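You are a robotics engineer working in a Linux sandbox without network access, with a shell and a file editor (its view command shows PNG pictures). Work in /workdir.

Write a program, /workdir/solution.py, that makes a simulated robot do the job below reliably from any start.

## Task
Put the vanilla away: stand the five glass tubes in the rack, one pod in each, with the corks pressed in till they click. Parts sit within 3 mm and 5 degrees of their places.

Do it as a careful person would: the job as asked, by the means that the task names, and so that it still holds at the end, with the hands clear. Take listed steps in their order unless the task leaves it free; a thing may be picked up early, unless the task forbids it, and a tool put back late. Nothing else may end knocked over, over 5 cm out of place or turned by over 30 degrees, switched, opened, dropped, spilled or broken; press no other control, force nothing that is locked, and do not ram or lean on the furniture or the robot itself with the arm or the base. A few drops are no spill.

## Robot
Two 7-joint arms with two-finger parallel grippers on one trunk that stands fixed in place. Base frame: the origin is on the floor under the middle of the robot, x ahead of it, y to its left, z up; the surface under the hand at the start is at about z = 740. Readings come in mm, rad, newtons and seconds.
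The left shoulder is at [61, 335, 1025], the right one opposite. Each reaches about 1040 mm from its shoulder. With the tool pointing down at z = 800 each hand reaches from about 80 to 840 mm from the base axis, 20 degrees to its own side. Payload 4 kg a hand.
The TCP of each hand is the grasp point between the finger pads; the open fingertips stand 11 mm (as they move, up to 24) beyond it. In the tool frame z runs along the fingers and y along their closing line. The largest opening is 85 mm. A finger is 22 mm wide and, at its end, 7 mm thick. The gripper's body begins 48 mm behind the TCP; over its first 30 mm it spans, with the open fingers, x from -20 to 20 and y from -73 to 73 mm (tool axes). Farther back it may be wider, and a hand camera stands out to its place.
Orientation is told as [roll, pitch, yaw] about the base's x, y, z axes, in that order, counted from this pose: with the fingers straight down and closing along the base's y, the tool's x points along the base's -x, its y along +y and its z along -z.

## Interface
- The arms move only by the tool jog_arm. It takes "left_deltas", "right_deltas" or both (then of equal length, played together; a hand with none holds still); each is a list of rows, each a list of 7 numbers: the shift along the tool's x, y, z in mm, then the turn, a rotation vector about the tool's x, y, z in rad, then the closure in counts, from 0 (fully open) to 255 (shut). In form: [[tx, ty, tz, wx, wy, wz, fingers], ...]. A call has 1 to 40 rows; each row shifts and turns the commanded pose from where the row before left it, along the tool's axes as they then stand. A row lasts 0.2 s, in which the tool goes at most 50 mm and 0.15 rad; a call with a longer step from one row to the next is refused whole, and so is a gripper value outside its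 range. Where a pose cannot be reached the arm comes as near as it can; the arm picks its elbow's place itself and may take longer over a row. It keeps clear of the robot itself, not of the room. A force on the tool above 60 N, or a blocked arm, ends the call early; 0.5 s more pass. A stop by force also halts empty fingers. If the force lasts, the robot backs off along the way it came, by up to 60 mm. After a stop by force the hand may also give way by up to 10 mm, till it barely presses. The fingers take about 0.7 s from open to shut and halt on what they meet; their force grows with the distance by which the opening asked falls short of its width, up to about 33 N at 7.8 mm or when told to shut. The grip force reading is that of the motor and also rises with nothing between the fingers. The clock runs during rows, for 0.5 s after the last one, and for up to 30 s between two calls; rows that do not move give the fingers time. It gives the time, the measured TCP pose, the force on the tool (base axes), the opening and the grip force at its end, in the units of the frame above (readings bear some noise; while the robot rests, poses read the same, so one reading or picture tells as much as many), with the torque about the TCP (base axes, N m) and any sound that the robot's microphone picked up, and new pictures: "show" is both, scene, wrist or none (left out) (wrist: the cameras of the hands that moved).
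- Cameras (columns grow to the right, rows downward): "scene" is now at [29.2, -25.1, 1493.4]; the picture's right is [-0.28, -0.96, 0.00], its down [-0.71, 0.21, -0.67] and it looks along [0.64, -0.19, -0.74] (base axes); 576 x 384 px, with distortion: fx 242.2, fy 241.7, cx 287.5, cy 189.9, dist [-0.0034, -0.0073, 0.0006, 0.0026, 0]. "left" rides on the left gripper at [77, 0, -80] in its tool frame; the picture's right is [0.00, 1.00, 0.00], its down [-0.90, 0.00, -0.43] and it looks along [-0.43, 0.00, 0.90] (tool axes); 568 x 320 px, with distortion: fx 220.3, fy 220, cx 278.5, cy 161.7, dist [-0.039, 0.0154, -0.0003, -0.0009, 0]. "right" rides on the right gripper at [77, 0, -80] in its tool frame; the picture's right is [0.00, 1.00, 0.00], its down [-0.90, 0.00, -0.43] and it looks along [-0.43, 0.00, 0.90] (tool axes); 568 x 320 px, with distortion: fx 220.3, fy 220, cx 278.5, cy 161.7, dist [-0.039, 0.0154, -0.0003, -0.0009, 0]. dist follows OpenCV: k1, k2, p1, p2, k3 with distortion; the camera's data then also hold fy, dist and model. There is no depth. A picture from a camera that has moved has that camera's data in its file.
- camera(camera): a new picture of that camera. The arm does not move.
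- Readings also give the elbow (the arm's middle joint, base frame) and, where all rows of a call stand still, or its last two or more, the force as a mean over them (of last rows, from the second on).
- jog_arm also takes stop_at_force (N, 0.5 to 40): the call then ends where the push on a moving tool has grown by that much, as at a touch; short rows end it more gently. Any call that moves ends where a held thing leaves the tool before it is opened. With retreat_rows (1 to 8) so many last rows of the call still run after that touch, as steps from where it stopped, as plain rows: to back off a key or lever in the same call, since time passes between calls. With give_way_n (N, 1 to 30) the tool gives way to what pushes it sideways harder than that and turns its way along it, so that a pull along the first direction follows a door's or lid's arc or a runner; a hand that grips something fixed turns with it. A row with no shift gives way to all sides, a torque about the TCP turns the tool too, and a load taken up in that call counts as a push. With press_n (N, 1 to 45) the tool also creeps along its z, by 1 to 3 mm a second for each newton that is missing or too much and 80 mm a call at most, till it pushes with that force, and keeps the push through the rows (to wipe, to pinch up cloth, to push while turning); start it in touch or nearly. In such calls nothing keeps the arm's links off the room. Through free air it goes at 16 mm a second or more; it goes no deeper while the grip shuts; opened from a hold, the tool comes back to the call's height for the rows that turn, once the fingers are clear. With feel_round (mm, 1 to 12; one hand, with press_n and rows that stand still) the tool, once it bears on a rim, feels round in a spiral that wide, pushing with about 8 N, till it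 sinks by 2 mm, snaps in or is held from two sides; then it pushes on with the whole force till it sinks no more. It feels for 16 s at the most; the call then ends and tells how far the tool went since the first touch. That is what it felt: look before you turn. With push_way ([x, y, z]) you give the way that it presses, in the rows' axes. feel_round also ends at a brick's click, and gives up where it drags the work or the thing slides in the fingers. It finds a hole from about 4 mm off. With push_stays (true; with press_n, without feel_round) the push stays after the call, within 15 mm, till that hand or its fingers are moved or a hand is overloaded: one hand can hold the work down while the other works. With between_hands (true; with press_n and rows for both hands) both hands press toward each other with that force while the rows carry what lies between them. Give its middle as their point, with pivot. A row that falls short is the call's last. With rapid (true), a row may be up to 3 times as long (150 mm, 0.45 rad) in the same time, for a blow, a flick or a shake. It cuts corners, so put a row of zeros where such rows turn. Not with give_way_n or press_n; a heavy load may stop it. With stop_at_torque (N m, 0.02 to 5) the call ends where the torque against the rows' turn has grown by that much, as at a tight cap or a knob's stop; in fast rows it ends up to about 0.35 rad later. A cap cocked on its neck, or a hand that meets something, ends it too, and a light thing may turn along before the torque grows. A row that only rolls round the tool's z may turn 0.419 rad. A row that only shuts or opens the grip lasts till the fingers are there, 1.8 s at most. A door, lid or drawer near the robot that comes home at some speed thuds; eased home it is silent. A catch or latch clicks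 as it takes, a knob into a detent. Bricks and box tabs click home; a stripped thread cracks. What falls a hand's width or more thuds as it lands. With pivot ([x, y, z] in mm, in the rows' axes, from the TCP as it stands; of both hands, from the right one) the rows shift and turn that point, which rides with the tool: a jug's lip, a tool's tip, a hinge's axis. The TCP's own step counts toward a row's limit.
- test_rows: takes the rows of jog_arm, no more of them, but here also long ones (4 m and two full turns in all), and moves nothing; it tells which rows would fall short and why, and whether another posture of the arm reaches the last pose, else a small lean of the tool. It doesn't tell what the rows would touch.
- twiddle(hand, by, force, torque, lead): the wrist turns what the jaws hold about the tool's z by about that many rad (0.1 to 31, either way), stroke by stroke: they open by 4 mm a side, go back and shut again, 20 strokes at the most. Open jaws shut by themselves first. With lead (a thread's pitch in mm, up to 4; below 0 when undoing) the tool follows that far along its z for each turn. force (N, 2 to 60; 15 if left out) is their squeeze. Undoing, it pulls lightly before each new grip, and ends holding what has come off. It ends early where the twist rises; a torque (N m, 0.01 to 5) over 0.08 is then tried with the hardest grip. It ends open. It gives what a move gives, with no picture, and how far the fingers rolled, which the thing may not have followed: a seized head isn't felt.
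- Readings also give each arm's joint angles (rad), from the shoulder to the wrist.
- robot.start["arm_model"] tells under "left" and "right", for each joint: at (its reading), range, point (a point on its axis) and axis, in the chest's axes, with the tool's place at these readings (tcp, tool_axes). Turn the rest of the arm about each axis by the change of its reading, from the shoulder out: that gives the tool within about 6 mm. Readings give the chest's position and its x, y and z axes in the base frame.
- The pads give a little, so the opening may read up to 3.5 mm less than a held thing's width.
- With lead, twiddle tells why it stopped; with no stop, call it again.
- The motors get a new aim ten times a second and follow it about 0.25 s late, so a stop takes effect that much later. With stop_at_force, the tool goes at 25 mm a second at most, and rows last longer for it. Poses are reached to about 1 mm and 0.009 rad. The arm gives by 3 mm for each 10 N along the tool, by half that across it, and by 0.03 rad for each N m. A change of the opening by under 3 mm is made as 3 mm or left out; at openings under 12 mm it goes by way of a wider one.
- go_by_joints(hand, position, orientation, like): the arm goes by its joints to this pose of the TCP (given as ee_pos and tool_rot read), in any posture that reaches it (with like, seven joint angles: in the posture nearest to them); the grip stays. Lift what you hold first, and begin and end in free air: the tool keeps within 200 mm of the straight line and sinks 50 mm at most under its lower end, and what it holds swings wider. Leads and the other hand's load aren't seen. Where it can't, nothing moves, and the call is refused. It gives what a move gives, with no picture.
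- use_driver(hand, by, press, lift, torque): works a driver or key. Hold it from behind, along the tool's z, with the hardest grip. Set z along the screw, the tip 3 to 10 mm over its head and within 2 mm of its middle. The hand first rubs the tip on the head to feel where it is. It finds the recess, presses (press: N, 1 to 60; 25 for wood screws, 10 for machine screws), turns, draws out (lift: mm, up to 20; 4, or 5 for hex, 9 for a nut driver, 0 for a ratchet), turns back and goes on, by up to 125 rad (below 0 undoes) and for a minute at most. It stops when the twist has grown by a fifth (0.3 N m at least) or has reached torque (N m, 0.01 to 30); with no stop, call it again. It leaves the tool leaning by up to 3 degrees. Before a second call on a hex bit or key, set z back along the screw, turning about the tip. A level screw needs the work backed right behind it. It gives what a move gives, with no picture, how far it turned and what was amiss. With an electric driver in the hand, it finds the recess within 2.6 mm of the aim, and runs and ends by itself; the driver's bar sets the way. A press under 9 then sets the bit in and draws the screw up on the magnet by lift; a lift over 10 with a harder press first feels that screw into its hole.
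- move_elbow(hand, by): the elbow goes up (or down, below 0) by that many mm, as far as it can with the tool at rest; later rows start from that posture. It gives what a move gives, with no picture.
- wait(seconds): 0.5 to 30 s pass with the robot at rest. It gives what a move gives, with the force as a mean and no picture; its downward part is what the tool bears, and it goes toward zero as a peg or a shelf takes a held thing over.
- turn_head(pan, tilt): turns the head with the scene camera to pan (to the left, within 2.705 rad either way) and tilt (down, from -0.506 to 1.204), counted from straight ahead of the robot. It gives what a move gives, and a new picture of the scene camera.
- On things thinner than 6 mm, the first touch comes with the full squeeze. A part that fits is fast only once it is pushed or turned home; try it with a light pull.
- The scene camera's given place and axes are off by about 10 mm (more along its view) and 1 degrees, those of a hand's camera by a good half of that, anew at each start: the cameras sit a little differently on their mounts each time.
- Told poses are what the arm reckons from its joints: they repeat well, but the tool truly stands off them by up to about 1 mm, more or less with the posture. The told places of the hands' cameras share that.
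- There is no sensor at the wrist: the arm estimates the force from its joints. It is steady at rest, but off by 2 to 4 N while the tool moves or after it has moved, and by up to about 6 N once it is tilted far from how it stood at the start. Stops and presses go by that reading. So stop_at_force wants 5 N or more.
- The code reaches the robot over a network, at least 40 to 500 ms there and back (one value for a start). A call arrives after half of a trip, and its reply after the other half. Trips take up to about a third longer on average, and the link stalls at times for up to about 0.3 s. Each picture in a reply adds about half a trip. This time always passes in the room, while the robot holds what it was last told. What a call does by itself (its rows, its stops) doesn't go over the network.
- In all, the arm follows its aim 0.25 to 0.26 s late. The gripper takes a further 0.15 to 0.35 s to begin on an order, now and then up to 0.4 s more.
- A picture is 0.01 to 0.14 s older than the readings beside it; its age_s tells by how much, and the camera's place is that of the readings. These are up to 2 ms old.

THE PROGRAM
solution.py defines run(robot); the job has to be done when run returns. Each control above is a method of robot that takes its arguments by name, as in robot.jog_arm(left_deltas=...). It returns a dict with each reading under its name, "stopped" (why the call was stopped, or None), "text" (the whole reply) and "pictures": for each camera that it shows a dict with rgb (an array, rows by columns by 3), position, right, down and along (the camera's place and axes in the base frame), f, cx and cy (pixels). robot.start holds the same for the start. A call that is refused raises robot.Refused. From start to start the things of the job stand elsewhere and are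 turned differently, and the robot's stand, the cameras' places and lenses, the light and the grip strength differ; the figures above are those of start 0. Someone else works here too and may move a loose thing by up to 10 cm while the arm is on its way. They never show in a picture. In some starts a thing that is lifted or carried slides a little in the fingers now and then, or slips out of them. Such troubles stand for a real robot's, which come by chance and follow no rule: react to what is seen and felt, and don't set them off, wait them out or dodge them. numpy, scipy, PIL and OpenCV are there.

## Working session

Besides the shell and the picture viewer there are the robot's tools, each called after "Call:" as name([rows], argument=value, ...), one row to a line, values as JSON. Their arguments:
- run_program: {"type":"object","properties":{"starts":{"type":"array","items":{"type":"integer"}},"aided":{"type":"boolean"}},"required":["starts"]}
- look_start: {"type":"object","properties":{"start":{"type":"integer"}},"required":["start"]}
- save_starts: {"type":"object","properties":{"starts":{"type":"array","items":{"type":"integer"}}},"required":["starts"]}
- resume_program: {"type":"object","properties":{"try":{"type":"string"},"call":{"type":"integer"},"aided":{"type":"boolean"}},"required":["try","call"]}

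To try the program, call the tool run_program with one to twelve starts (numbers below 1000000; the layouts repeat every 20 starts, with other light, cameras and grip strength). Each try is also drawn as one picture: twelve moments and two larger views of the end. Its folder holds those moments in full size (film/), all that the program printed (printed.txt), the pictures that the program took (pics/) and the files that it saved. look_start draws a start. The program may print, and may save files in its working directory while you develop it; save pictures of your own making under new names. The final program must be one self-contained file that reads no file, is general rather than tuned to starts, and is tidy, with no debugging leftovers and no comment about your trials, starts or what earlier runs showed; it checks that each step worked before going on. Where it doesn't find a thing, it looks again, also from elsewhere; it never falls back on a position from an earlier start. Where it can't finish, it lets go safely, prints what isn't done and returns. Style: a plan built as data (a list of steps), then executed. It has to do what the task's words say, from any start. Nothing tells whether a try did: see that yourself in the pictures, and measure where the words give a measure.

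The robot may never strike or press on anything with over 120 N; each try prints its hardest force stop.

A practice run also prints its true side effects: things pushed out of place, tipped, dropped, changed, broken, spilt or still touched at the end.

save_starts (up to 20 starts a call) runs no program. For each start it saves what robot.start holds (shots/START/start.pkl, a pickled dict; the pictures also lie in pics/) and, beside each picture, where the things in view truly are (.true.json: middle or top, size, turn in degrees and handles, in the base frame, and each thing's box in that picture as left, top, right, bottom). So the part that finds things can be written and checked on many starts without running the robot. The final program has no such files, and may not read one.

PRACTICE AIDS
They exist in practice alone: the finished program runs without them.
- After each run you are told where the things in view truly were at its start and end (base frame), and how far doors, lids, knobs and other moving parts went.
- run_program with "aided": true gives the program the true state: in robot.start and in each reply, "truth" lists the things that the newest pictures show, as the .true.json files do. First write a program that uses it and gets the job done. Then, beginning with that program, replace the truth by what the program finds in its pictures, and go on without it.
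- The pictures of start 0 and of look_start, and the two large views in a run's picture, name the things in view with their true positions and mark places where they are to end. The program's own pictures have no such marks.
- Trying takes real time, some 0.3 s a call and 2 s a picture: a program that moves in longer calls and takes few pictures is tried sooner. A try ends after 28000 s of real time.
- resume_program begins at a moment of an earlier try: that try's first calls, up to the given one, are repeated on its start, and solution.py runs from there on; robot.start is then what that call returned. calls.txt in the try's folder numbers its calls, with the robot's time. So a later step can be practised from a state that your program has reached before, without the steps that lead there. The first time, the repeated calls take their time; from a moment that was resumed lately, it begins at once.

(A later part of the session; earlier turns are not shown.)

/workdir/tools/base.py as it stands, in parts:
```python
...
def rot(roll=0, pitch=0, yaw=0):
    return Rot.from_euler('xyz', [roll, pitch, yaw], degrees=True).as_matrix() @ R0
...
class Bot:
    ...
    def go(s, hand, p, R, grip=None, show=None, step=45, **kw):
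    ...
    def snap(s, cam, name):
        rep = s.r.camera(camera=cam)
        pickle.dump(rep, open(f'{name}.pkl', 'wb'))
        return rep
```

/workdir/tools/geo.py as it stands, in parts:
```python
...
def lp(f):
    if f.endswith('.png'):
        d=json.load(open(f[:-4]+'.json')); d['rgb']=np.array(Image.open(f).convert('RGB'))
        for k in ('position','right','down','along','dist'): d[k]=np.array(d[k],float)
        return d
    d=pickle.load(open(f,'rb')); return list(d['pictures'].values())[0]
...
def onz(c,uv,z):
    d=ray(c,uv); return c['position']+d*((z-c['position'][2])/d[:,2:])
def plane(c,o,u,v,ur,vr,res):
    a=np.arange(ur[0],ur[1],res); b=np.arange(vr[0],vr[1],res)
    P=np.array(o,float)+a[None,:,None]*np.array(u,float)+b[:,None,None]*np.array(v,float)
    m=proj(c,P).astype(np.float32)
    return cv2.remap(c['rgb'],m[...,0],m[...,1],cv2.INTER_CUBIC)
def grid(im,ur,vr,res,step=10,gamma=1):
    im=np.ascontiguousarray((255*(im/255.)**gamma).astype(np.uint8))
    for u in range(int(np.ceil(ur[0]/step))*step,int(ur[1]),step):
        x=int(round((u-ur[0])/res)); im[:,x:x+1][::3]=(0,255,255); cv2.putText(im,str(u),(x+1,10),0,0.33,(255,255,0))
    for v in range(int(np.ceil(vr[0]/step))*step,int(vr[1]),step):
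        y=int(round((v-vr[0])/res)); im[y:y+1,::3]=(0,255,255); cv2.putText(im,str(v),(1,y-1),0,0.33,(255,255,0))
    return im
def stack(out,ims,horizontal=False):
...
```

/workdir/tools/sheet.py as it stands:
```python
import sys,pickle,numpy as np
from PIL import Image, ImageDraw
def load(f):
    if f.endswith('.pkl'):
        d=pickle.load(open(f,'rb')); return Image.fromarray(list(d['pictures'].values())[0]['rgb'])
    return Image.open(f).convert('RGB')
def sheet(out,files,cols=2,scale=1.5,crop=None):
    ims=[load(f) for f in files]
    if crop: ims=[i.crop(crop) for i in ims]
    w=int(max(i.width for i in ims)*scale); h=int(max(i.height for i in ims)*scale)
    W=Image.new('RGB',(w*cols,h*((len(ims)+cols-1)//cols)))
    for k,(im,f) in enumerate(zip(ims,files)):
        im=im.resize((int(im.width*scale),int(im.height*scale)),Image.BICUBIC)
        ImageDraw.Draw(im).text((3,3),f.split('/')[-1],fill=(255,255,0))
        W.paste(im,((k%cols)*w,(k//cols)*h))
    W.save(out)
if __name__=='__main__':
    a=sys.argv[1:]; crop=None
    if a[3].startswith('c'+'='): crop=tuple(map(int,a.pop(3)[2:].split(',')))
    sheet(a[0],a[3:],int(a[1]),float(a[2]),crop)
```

View /workdir/out/a.png

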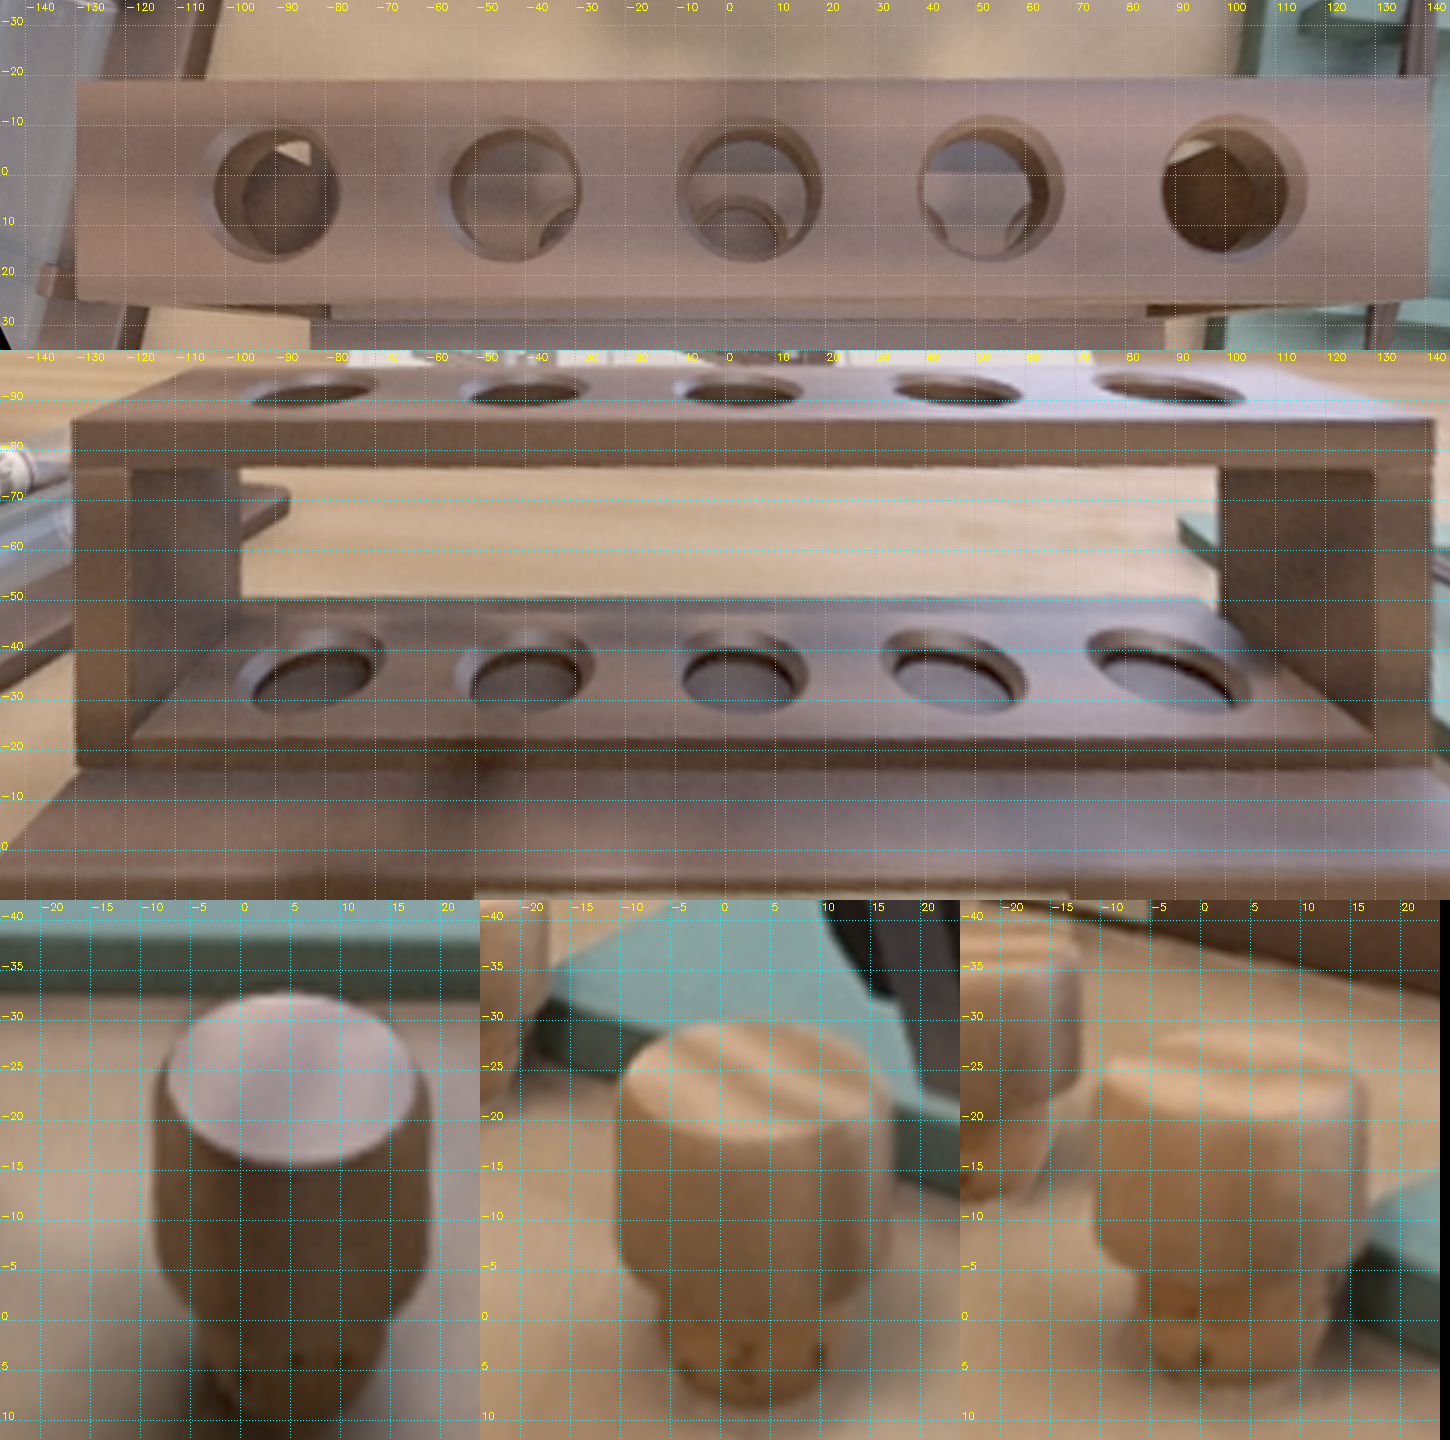

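```bash
cd /workdir; cat > tools/m2.py <<'E'
import sys; sys.path.insert(0,'tools')
from geo import *
D='runs/003_start0/'
ims=[]
a=np.radians(-7); u=np.array([np.cos(a),np.sin(a),0]); v=np.array([np.sin(a),-np.cos(a),0])
for n,z in [('tubes_hi',766),('tubes_lo2',766)]:
  c=lp(D+n+'.pkl'); ims.append(grid(plane(c,[642,271,z],u,v,(-120,110),(-40,80),.3),(-120,110),(-40,80),.3,gamma=.6))
A=np.hstack(ims); ims=[]
a=np.radians(-1); u=np.array([np.cos(a),np.sin(a),0]); v=np.array([np.sin(a),-np.cos(a),0])
for n,z in [('pods_hi',764),('pods_lo',764)]:
  c=lp(D+n+'.pkl'); ims.append(grid(plane(c,[651,-348,z],u,v,(-120,110),(-40,80),.3),(-120,110),(-40,80),.3,gamma=.8))
stack('out/a.png',[A,np.hstack(ims)])
for s in range(0,20,3):
    d=pickle.load(open(f'shots/{s}/start.pkl','rb'))
    print([(c['f'],c['fy'],c['cx'],c['cy'],list(c['dist'][:2].round(3).tolist())) for c in d['pictures'].values()])
E
python3 tools/m2.py
```

```text
[(242.2, 241.7, 287.5, 189.9, [-0.003, -0.007]), (220.3, 220.0, 278.5, 161.7, [-0.039, 0.015]), (220.3, 220.0, 278.5, 161.7, [-0.039, 0.015])]
[(282.9, 282.4, 287.5, 189.9, [-0.003, -0.007]), (220.3, 220.0, 278.5, 161.7, [-0.039, 0.015]), (220.3, 220.0, 278.5, 161.7, [-0.039, 0.015])]
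[(245.3, 244.7, 287.5, 189.9, [-0.003, -0.007]), (220.3, 220.0, 278.5, 161.7, [-0.039, 0.015]), (220.3, 220.0, 278.5, 161.7, [-0.039, 0.015])]
[(240.4, 239.9, 287.5, 189.9, [-0.003, -0.007]), (220.3, 220.0, 278.5, 161.7, [-0.039, 0.015]), (220.3, 220.0, 278.5, 161.7, [-0.039, 0.015])]
[(273.3, 272.7, 287.5, 189.9, [-0.003, -0.007]), (220.3, 220.0, 278.5, 161.7, [-0.039, 0.015]), (220.3, 220.0, 278.5, 161.7, [-0.039, 0.015])]
[(293.3, 292.7, 287.5, 189.9, [-0.003, -0.007]), (220.3, 220.0, 278.5, 161.7, [-0.039, 0.015]), (220.3, 220.0, 278.5, 161.7, [-0.039, 0.015])]
[(259.0, 258.4, 287.5, 189.9, [-0.003, -0.007]), (220.3, 220.0, 278.5, 161.7, [-0.039, 0.015]), (220.3, 220.0, 278.5, 161.7, [-0.039, 0.015])]
```

View /workdir/out/a.png

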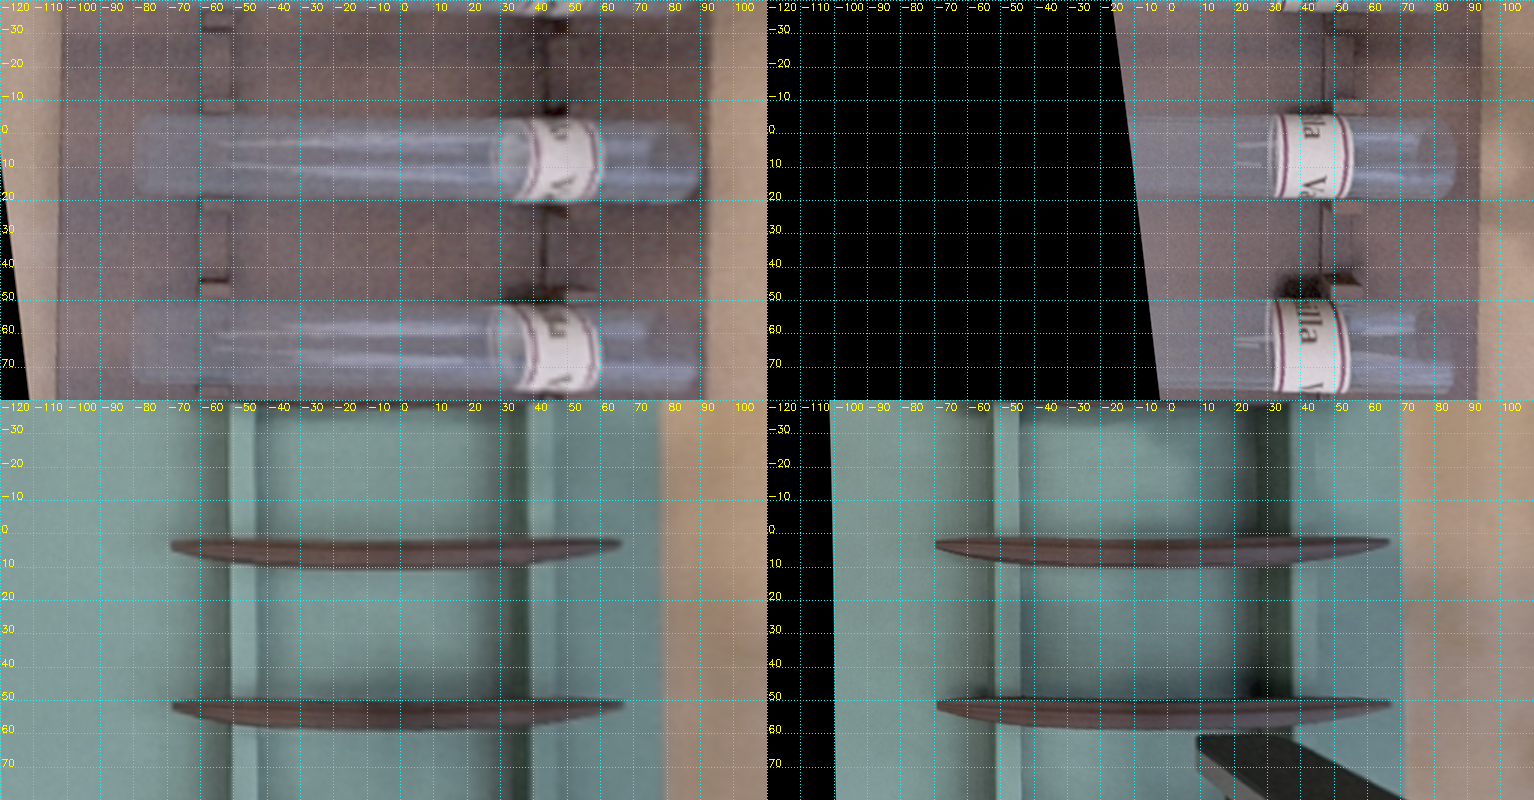

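```bash
cd /workdir; cat tools/base.py > solution.py; cat >> solution.py <<'E'
def run(robot):
    b = Bot(robot)
    T = robot.start['truth']
    def show(r, h='left'):
        print('   ', r['time_s'], r[h+'_ee_pos'], r[h+'_tool_rot'], r[h+'_wrist_force'], r[h+'_width'], r[h+'_grasp_force'], r['stopped']); b.rep = r
    show(b.go('left', [550, 200, 950], rot()))
    for i in range(3): show(robot.jog_arm(left_deltas=[[0]*7]))
    show(robot.wait(seconds=1))
    print('small')
    for i in range(6): show(robot.jog_arm(left_deltas=[[0,0.5,0,0,0,0,0]]))
    print('back forth')
    for i in range(6):
        show(robot.jog_arm(left_deltas=[[0,40*(-1)**i,0,0,0,0,0]]))
        show(robot.wait(seconds=0.5))
    print('small rot')
    for i in range(6): show(robot.jog_arm(left_deltas=[[0,0,0,0,0.004,0,0]]))
    print('grip')
    for g in [60,100,130,150,170,190,210,230,255]:
        show(robot.jog_arm(left_deltas=[[0,0,0,0,0,0,g]])); b.snap('left', f'g{g}')
    show(robot.jog_arm(left_deltas=[[0,0,0,0,0,0,0]]))
    print(robot.test_rows(left_deltas=[[0,0,0,0,1.57,0,0],[0,0,500,0,0,0,0]]))
    b.go('right', [600, -250, 950], rot())
    for i in range(3):
        b.go('right', [600, -150, 950], rot(roll=80))
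    b.go('left', [600, 20, 950], rot()); b.snap('right', 'hand_side')
    b.go('left', [600, 20, 950], rot(), grip=190); b.go('left', [600, 20, 950], rot(), grip=190); b.snap('right', 'hand_side2')
    b.go('left', [650, 20, 950], rot(pitch=-90)); b.snap('right', 'hand_side3'); b.snap('scene', 'hand_side4')
E
```

```text
(no output)
```

Call:
run_program(starts=[0], aided=true)

```text
start 0: the program ran to its end; ended at 53 s after 61 calls; force stops 0; side effects: none; picture: runs/004_start0/film.png
truly, at the start (base frame, mm): tube rack middle [603.0, -55.0, 784.0], turned -84.0 degrees; glass tube middle [656.0, 382.0, 766.0], turned -97.0 degrees; whole vanilla pod middle [652.0, -252.0, 764.0], turned -91.0 degrees; glass tube middle [649.0, 326.0, 766.0], turned -97.0 degrees; whole vanilla pod middle [651.0, -300.0, 764.0], turned -91.0 degrees; glass tube middle [642.0, 271.0, 766.0], turned -97.0 degrees; whole vanilla pod middle [651.0, -348.0, 764.0], turned -91.0 degrees; glass tube middle [634.0, 215.0, 766.0], turned -97.0 degrees; whole vanilla pod middle [651.0, -396.0, 764.0], turned -91.0 degrees; glass tube middle [627.0, 160.0, 766.0], turned -97.0 degrees; whole vanilla pod middle [650.0, -444.0, 764.0], turned -91.0 degrees; cork stopper middle [472.0, -213.0, 753.0], turned -22.0 degrees; cork stopper middle [427.0, -360.0, 753.0], turned 18.0 degrees; cork stopper middle [653.0, -523.0, 753.0], turned 52.0 degrees; cork stopper middle [482.0, -162.0, 753.0], turned -1.0 degrees; cork stopper middle [448.0, -276.0, 753.0], turned 121.0 degrees
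truly, at the end (base frame, mm): tube rack middle [603.0, -55.0, 784.0], turned -84.0 degrees; glass tube middle [656.0, 382.0, 766.0], turned -97.0 degrees; whole vanilla pod middle [652.0, -252.0, 764.0], turned -91.0 degrees; glass tube middle [649.0, 326.0, 766.0], turned -97.0 degrees; whole vanilla pod middle [651.0, -300.0, 764.0], turned -91.0 degrees; glass tube middle [642.0, 271.0, 766.0], turned -97.0 degrees; whole vanilla pod middle [651.0, -348.0, 764.0], turned -91.0 degrees; glass tube middle [634.0, 215.0, 766.0], turned -97.0 degrees; whole vanilla pod middle [651.0, -396.0, 764.0], turned -91.0 degrees; glass tube middle [627.0, 160.0, 766.0], turned -97.0 degrees; whole vanilla pod middle [650.0, -444.0, 764.0], turned -91.0 degrees; cork stopper middle [472.0, -213.0, 753.0], turned -22.0 degrees; cork stopper middle [427.0, -360.0, 753.0], turned 18.0 degrees; cork stopper middle [653.0, -523.0, 753.0], turned 52.0 degrees; cork stopper middle [482.0, -162.0, 753.0], turned -1.0 degrees; cork stopper middle [448.0, -276.0, 753.0], turned 121.0 degrees
, 766.0], 'size': [24.0, 23.0, 160.0], 'yaw': -97.0, 'tilt': 90, 'foot_top_z': [755.0, 778.0]}, {'name': 'whole vanilla pod', 'centre': [651.0, -396.0, 764.0], 'size': [9.0, 5.0, 134.0], 'yaw': -91.0, 'tilt': 90, 'foot_top_z': [762.0, 767.0]}, {'name': 'glass tube', 'centre': [627.0, 160.0, 766.0], 'size': [24.0, 23.0, 160.0], 'yaw': -97.0, 'tilt': 90, 'foot_top_z': [755.0, 778.0]}, {'name': 'whole vanilla pod', 'centre': [650.0, -444.0, 764.0], 'size': [9.0, 5.0, 134.0], 'yaw': -91.0, 'tilt': 90, 'foot_top_z': [762.0, 767.0]}, {'name': 'cork stopper', 'centre': [472.0, -213.0, 753.0], 'size': [27.0, 27.0, 27.0], 'yaw': -22.0, 'tilt': 0, 'foot_top_z': [740.0, 767.0]}, {'name': 'cork stopper', 'centre':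 [427.0, -360.0, 753.0], 'size': [27.0, 27.0, 27.0], 'yaw': 18.0, 'tilt': 0, 'foot_top_z': [740.0, 767.0]}, {'name': 'cork stopper', 'centre': [653.0, -523.0, 753.0], 'size': [27.0, 27.0, 27.0], 'yaw': 52.0, 'tilt': 0, 'foot_top_z': [740.0, 767.0]}, {'name': 'cork stopper', 'centre': [482.0, -162.0, 753.0], 'size': [27.0, 27.0, 27.0], 'yaw': -1.0, 'tilt': 0, 'foot_top_z': [740.0, 767.0]}, {'name': 'cork stopper', 'centre': [448.0, -276.0, 753.0], 'size': [27.0, 27.0, 27.0], 'yaw': 121.0, 'tilt': 0, 'foot_top_z': [740.0, 767.0]}], 'pictures': {}}
right want [ 600 -250  950] got [ 600.2 -249.5  949.1] rot err 0.003 None t 40.6 w 85.1 F [0.5, -0.5, 1.5] [-0.356, 0.902, -1.133, 1.244, 0.794, 1.457, 2.454]
right want [ 600 -150  950] got [ 600.  -150.6  951. ] rot err 0.003 None t 43.2 w 85.1 F [-2.5, -0.5, 3.7] [-0.791, 1.726, -1.696, 1.426, 0.449, 0.988, 2.901]
right want [ 600 -150  950] got [ 600.3 -149.5  949.6] rot err 0.003 None t 44.0 w 85.1 F [-1.9, -0.8, 4.0] [-0.789, 1.724, -1.693, 1.426, 0.45, 0.986, 2.901]
right want [ 600 -150  950] got [ 600.  -150.5  950.2] rot err 0.005 None t 44.8 w 85.1 F [-2.2, -1.5, 4.7] [-0.787, 1.724, -1.696, 1.421, 0.45, 0.995, 2.906]
left want [600  20 950] got [600.   20.  948.8] rot err 0.014 None t 46.3 w 84.8 F [1.9, 0.6, -0.6] [0.367, 0.885, -0.428, 0.857, 0.333, 1.466, 2.45]
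left want [600  20 950] got [599.9  20.6 950.4] rot err 0.008 None t 47.7 w 21.4 F [0.6, -0.5, 1.0] [0.354, 0.869, -0.435, 0.888, 0.332, 1.435, 2.456]
left want [600  20 950] got [599.5  19.4 948.7] rot err 0.002 None t 48.5 w 21.1 F [0.2, -1.3, 1.0] [0.358, 0.876, -0.433, 0.878, 0.33, 1.445, 2.45]
left want [650  20 950] got [650.5  21.9 950.7] rot err 0.001 None t 53.1 w 21.1 F [2.0, -0.9, 6.0] [1.637, 1.869, 1.663, 1.972, 0.325, -0.354, 0.97]
```

```bash
cd /workdir; D=runs/004_start0; cut -c1-420 $D/printed.txt | head -46;  python3 tools/sheet.py out/a.png 3 1.1 $D/{g100,g170,g255,hand_side,hand_side2,hand_side3}.pkl $D/hand_side4.pkl
```

```text
left want [550 200 950] got [551.1 200.5 950. ] rot err 0.003 None t 1.6 w 85.1 F [1.3, -0.9, 0.3] [-0.023, 0.6, -0.469, 1.414, 0.276, 1.196, 2.663]
    1.6 [551.1, 200.5, 950.0] [0.0, 0.003, 0.0] [1.3, -0.9, 0.3] 85.1 0.0 None
    2.4 [550.2, 200.0, 950.2] [0.0, 0.002, 0.0] [0.3, -0.1, -0.4] 85.1 0.0 None
    3.1 [550.2, 200.0, 950.3] [0.0, 0.002, 0.0] [0.5, -0.5, -0.6] 85.1 0.0 None
    3.9 [550.2, 200.0, 950.2] [0.0, 0.002, 0.0] [0.3, -0.4, -0.3] 85.1 0.0 None
    5.5 [550.2, 200.0, 950.3] [0.0, 0.002, 0.0] [0.4, -0.5, -0.6] 85.1 0.0 None
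small
    6.2 [550.2, 200.0, 950.3] [0.0, 0.002, 0.0] [0.4, -0.4, -0.7] 85.1 0.1 None
    7.0 [550.7, 201.2, 950.2] [0.0, 0.002, 0.0] [1.2, 0.2, -0.2] 85.1 0.1 None
    7.8 [550.7, 201.1, 950.2] [0.0, 0.002, 0.0] [1.2, 0.3, -0.2] 85.1 0.1 None
    8.6 [551.0, 202.3, 950.4] [0.0, 0.002, 0.0] [1.2, -0.3, 0.5] 85.1 0.2 None
    9.4 [550.1, 202.4, 950.3] [0.0, 0.0, 0.0] [0.6, -0.9, -0.2] 85.1 0.0 None
    10.1 [550.4, 203.5, 950.3] [0.0, 0.002, 0.0] [1.4, -1.1, 0.2] 85.1 0.0 None
back forth
    10.9 [549.8, 243.3, 950.5] [-0.002, 0.0, -0.001] [1.4, -0.2, 0.1] 85.1 0.2 None
    12.0 [550.6, 242.6, 950.1] [0.0, 0.002, 0.0] [0.5, -0.9, 0.1] 85.1 0.1 None
    12.7 [550.6, 202.6, 950.2] [0.001, 0.002, 0.002] [1.8, -0.5, -0.5] 85.1 0.1 None
    13.8 [550.6, 202.6, 950.2] [0.0, 0.002, 0.0] [1.4, -0.2, 0.5] 85.1 0.1 None
    14.6 [550.5, 242.6, 950.5] [-0.002, 0.0, -0.001] [-0.3, -1.4, 0.5] 85.1 0.0 None
    15.7 [550.6, 242.7, 950.2] [0.0, 0.002, 0.0] [-0.5, -0.2, 0.7] 85.1 0.1 None
    16.4 [550.9, 203.6, 949.9] [0.001, 0.002, 0.002] [1.1, 0.2, -0.3] 85.1 0.1 None
    17.5 [550.6, 203.5, 950.1] [0.0, 0.002, 0.0] [0.5, -1.2, 0.7] 85.1 0.0 None
    18.3 [549.9, 242.6, 950.3] [-0.002, 0.002, -0.001] [-0.1, -1.5, 0.4] 85.1 0.0 None
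    19.4 [550.2, 242.7, 950.2] [0.0, 0.002, 0.0] [0.4, -1.0, 0.6] 85.1 0.1 None
    20.1 [550.7, 203.2, 949.8] [0.001, 0.002, 0.002] [0.7, 0.1, 0.1] 85.1 0.0 None
    21.2 [550.4, 203.3, 950.1] [0.0, 0.002, 0.0] [-0.1, 0.1, -0.1] 85.1 0.1 None
small rot
    22.0 [550.4, 203.3, 950.0] [0.0, 0.002, 0.0] [-0.2, -0.1, 0.1] 85.1 0.0 None
    22.8 [549.8, 202.4, 949.9] [0.003, 0.011, 0.0] [1.0, 0.0, 0.8] 85.1 0.1 None
    23.6 [550.3, 202.3, 950.0] [0.003, 0.011, 0.0] [0.7, -0.1, 0.8] 85.1 0.0 None
    24.4 [550.3, 202.3, 950.1] [0.003, 0.009, 0.0] [0.7, -0.1, 0.7] 85.1 0.1 None
    25.1 [550.7, 202.6, 950.2] [-0.004, 0.019, 0.0] [0.5, -1.7, 0.3] 85.1 0.0 None
    25.9 [550.5, 202.6, 950.1] [-0.004, 0.021, 0.0] [0.5, -1.8, 0.2] 85.1 0.1 None
grip
    27.1 [550.5, 202.6, 950.1] [-0.004, 0.021, 0.0] [0.4, -1.7, 0.3] 65.3 0.0 None
    28.8 [550.5, 202.6, 950.1] [-0.004, 0.021, 0.0] [0.6, -1.7, 0.3] 52.5 0.1 None
    30.1 [550.5, 202.6, 950.1] [-0.004, 0.021, 0.0] [0.4, -1.5, 0.5] 41.2 0.0 None
    31.4 [550.5, 202.6, 950.1] [-0.004, 0.021, 0.0] [0.4, -1.7, 0.3] 35.3 0.0 None
    32.6 [550.5, 202.6, 950.1] [-0.004, 0.021, 0.0] [0.2, -1.6, 0.1] 28.4 0.0 None
    33.9 [550.5, 202.6, 950.1] [-0.004, 0.021, 0.0] [0.3, -1.4, 0.4] 21.1 0.1 None
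    35.0 [550.5, 202.6, 950.1] [-0.004, 0.021, 0.0] [0.5, -1.5, 0.3] 15.5 0.0 None
    36.3 [550.5, 202.6, 950.1] [-0.004, 0.021, 0.0] [0.4, -1.4, 0.2] 8.9 0.0 None
    37.5 [550.5, 202.6, 950.1] [-0.004, 0.021, 0.0] [0.4, -1.6, 0.4] 0.0 26.0 None
    39.2 [550.5, 202.6, 950.1] [-0.004, 0.021, 0.0] [0.5, -1.4, 0.3] 84.8 0.0 None
{'stopped': None, 'text': 'left hand would fall short: row 1, 2 (row 1: joint 6 at its end (1 is at the shoulder); short by 0.0 mm and 0.995 rad; another posture of the arm reaches the last pose)', 'left hand would fall short': 'row 1, 2 (row 1: joint 6 at its end (1 is at the shoulder); short by 0.0 mm and 0.995 rad; another posture of the arm reaches the last pose)', 'truth': [{'name': 'tube rack', 'centre': [603.0
right want [ 600 -250  950] got [ 600.2 -249.5  949.1] rot err 0.003 None t 40.6 w 85.1 F [0.5, -0.5, 1.5] [-0.356, 0.902, -1.133, 1.244, 0.794, 1.457, 2.454]
```

View /workdir/out/a.png

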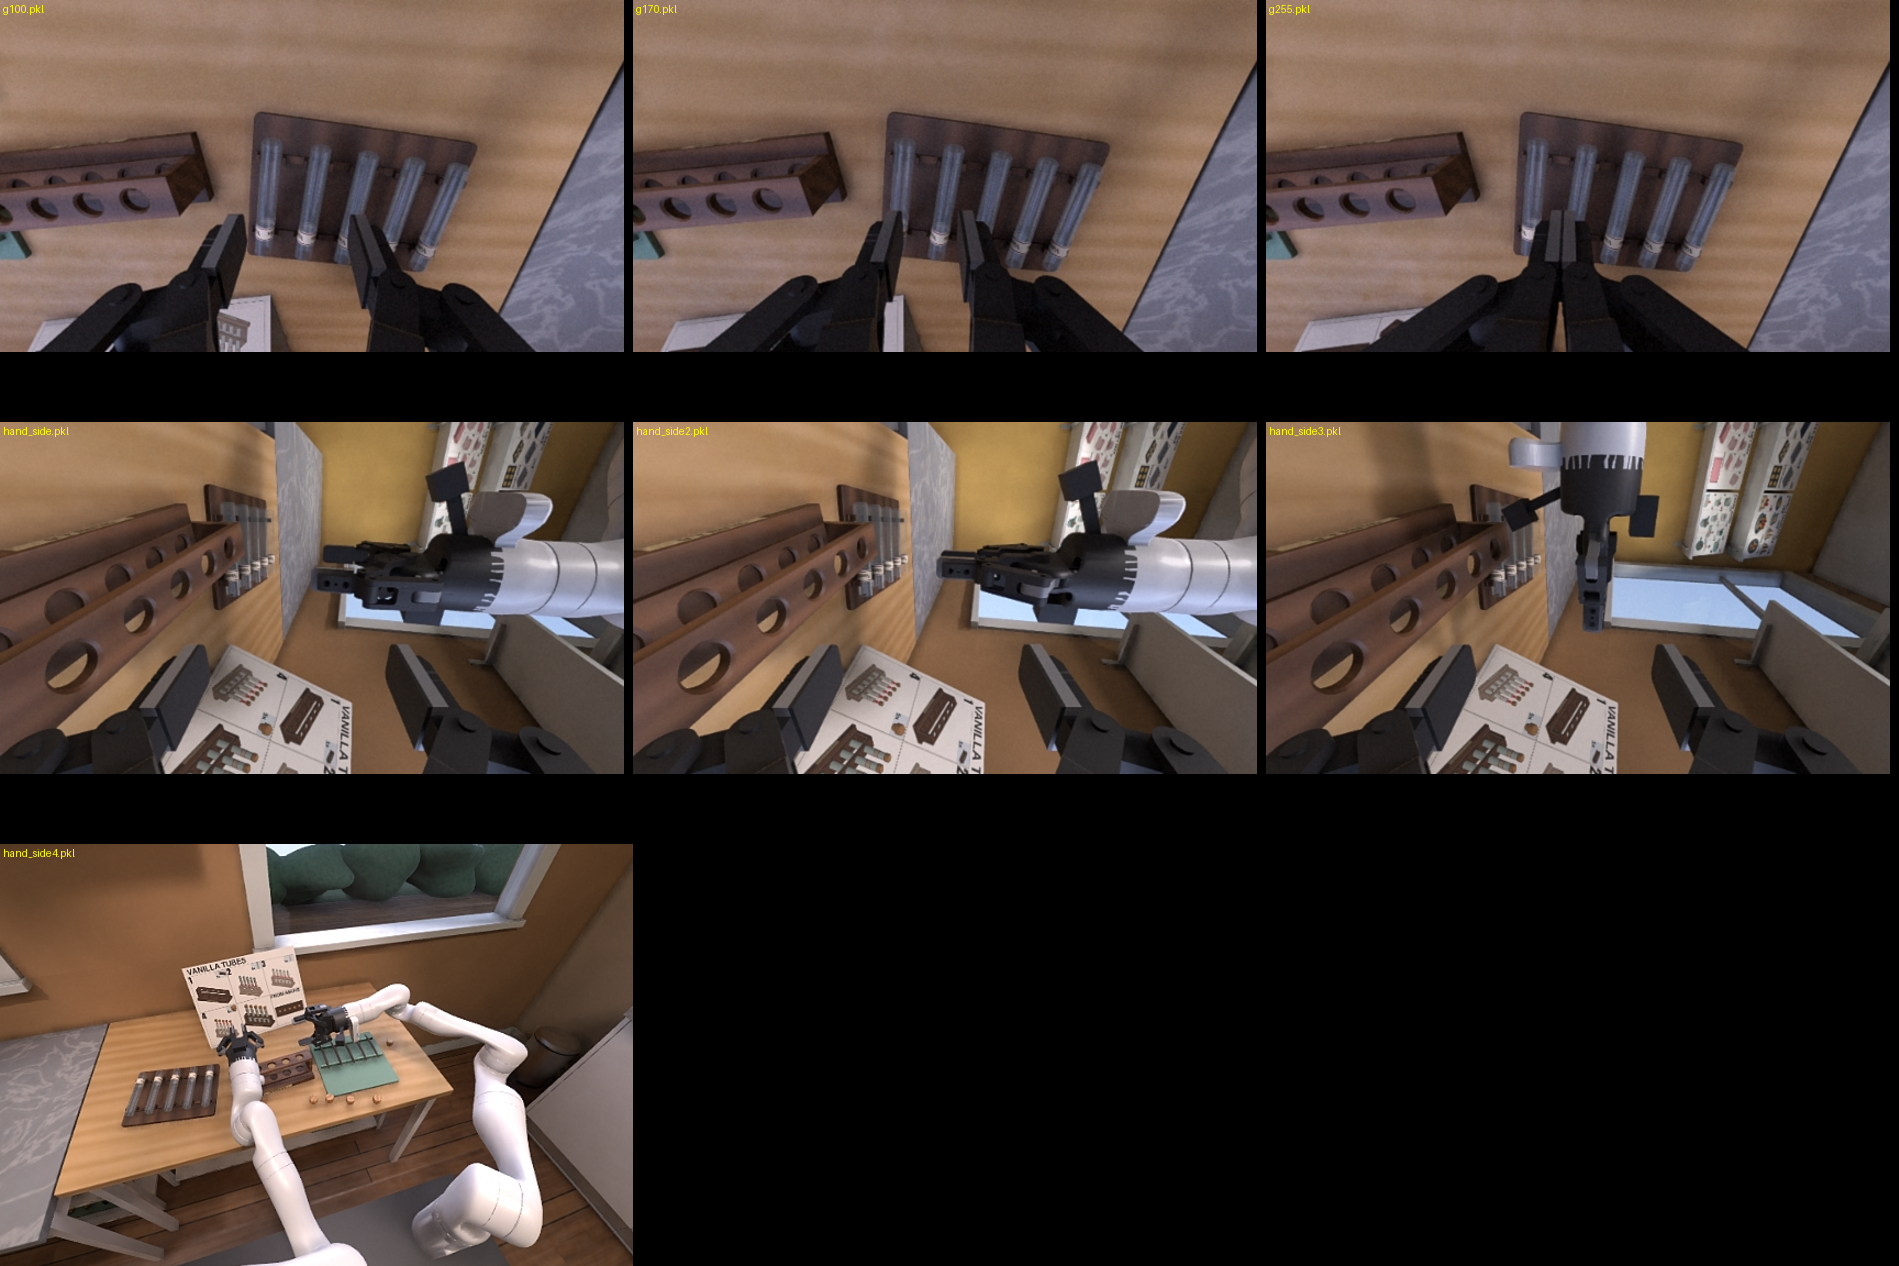

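```bash
cd /workdir; cat > tools/kin.py <<'E'
import numpy as np, pickle
from scipy.spatial.transform import Rotation as Rot
d=pickle.load(open('/workdir/shots/0/start.pkl','rb')); AM=d['arm_model']; CH=np.array(d['chest position'])
def fk(hand,q):
    m=AM[hand]; R=np.eye(3); t=np.zeros(3); pts=[]; axs=[]
    for i in range(7):
        p=np.array(m['point'][i]); a=np.array(m['axis'][i]); a=a/np.linalg.norm(a)
        pts.append(R@p+t+CH); axs.append(R@a)
        Q=Rot.from_rotvec(a*(q[i]-m['at'][i])).as_matrix()
        t=R@(p-Q@p)+t; R=R@Q
    return R@np.array(m['tcp'])+t+CH, R@np.array(m['tool_axes']).T, np.array(pts), np.array(axs)
def ik(hand,p,R,q0,it=60,null=None):
    q=np.array(q0,float); lim=np.array(AM[hand]['range'])
    for _ in range(it):
        P,Q,pts,axs=fk(hand,q)
        e=np.r_[(p-P)/300,Rot.from_matrix(R@Q.T).as_rotvec()]
        J=np.r_[np.cross(axs,P-pts).T/300,axs.T]
        if np.linalg.norm(e)<1e-4 and null is None: break
        Ji=J.T@np.linalg.inv(J@J.T+1e-3*np.eye(6))
        dq=Ji@e
        if null is not None: dq+=0.2*(np.eye(7)-np.linalg.pinv(J)@J)@(null-q)
        dq*=min(1,0.3/np.abs(dq).max())
        q=np.clip(q+dq,lim[:,0],lim[:,1])
    return q,np.linalg.norm(e)
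E
cat > tools/m3.py <<'E'
import sys; sys.path.insert(0,'tools')
from geo import *
from kin import *
D='runs/004_start0/'
c=lp(D+'hand_side3.pkl'); A=grid(plane(c,[650.5,21.9,950.7],[1,0,0],[0,0,-1],(-220,50),(-90,120),.3),(-220,50),(-90,120),.3,20,gamma=.6)
c=lp('runs/003_start0/rack_lo.pkl')
c=lp(D+'hand_side4.pkl')
stack('out/a.png',[A])
print(fk('left',[1.637, 1.869, 1.663, 1.972, 0.325, -0.354, 0.97])[2].round())
c=lp('runs/003_start0/card2.pkl')
print('card bottom',onz(c,[[(1075-908)/1.6,(1125-1024)/1.6],[(1603-908)/1.6,(1050-1024)/1.6]],740))
for s in range(20):
    d=pickle.load(open(f'shots/{s}/start.pkl','rb')); print(d['left_joint angles'],d['right_joint angles'])
E
python3 tools/m3.py
```

```text
[[  60.  330.  897.]
 [  65.  329. 1025.]
 [  58.  128.  963.]
 [  46.  -70.  895.]
 [ 242.   -9.  930.]
 [ 341.   22.  951.]
 [ 509.   22.  950.]]
card bottom [[ 895.25245178 -272.89721003  740.        ]
 [ 823.07358148  147.72690075  740.        ]]
[0.124, 0.342, -0.538, 1.363, 0.173, 1.484, 2.491] [-0.62, 0.599, -1.367, 1.454, 0.585, 1.553, 2.424]
[-0.171, 0.305, -0.777, 1.548, 0.216, 1.377, 2.517] [-0.625, 0.499, -1.25, 1.421, 0.471, 1.553, 2.548]
[-0.283, 0.595, -0.974, 1.463, 0.496, 1.342, 2.421] [0.035, 0.29, -0.531, 1.529, 0.15, 1.365, 2.562]
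[-0.176, 0.574, -0.855, 1.4, 0.433, 1.36, 2.454] [-0.44, 0.567, -1.091, 1.508, 0.508, 1.374, 2.456]
[-0.075, 0.297, -0.66, 1.541, 0.183, 1.367, 2.541] [-0.171, 0.524, -0.805, 1.361, 0.374, 1.41, 2.517]
[0.138, 0.351, -0.539, 1.353, 0.178, 1.485, 2.478] [-0.733, 0.628, -1.461, 1.546, 0.623, 1.525, 2.41]
[0.117, 0.328, -0.515, 1.415, 0.162, 1.438, 2.508] [-0.728, 0.297, -1.319, 1.56, 0.288, 1.506, 2.541]
[0.15, 0.312, -0.435, 1.475, 0.129, 1.384, 2.548] [-0.552, 0.576, -1.229, 1.504, 0.545, 1.443, 2.445]
[-0.244, 0.524, -0.874, 1.4, 0.4, 1.4, 2.512] [-0.384, 0.234, -0.894, 1.567, 0.18, 1.429, 2.615]
[-0.04, 0.543, -0.641, 1.398, 0.325, 1.307, 2.527] [-0.113, 0.3, -0.731, 1.452, 0.199, 1.464, 2.524]
[0.337, 0.41, -0.358, 1.36, 0.143, 1.396, 2.452] [-0.901, 0.599, -1.573, 1.559, 0.599, 1.581, 2.478]
[-0.161, 0.468, -0.707, 1.381, 0.302, 1.4, 2.599] [-0.401, 0.33, -1.056, 1.536, 0.288, 1.442, 2.475]
[0.047, 0.585, -0.637, 1.285, 0.342, 1.379, 2.473] [-0.841, 0.635, -1.548, 1.583, 0.635, 1.546, 2.421]
[0.113, 0.353, -0.557, 1.393, 0.185, 1.449, 2.477] [-0.422, 0.293, -1.019, 1.567, 0.253, 1.422, 2.529]
[-0.801, 0.677, -1.569, 1.58, 0.677, 1.562, 2.368] [0.122, 0.358, -0.569, 1.34, 0.19, 1.496, 2.468]
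[0.304, 0.387, -0.384, 1.309, 0.143, 1.47, 2.464] [-0.717, 0.627, -1.445, 1.541, 0.621, 1.52, 2.407]
[-0.485, 0.693, -1.274, 1.538, 0.667, 1.407, 2.304] [-0.234, 0.55, -0.855, 1.464, 0.417, 1.319, 2.489]
[-0.072, 0.541, -0.717, 1.332, 0.353, 1.395, 2.506] [-0.691, 0.562, -1.379, 1.468, 0.552, 1.555, 2.478]
[-0.065, 0.314, -0.696, 1.457, 0.201, 1.442, 2.506] [-0.691, 0.323, -1.328, 1.545, 0.314, 1.518, 2.501]
[0.428, 0.412, -0.272, 1.166, 0.108, 1.576, 2.464] [-0.627, 0.688, -1.145, 1.44, 0.625, 1.41, 2.615]
```

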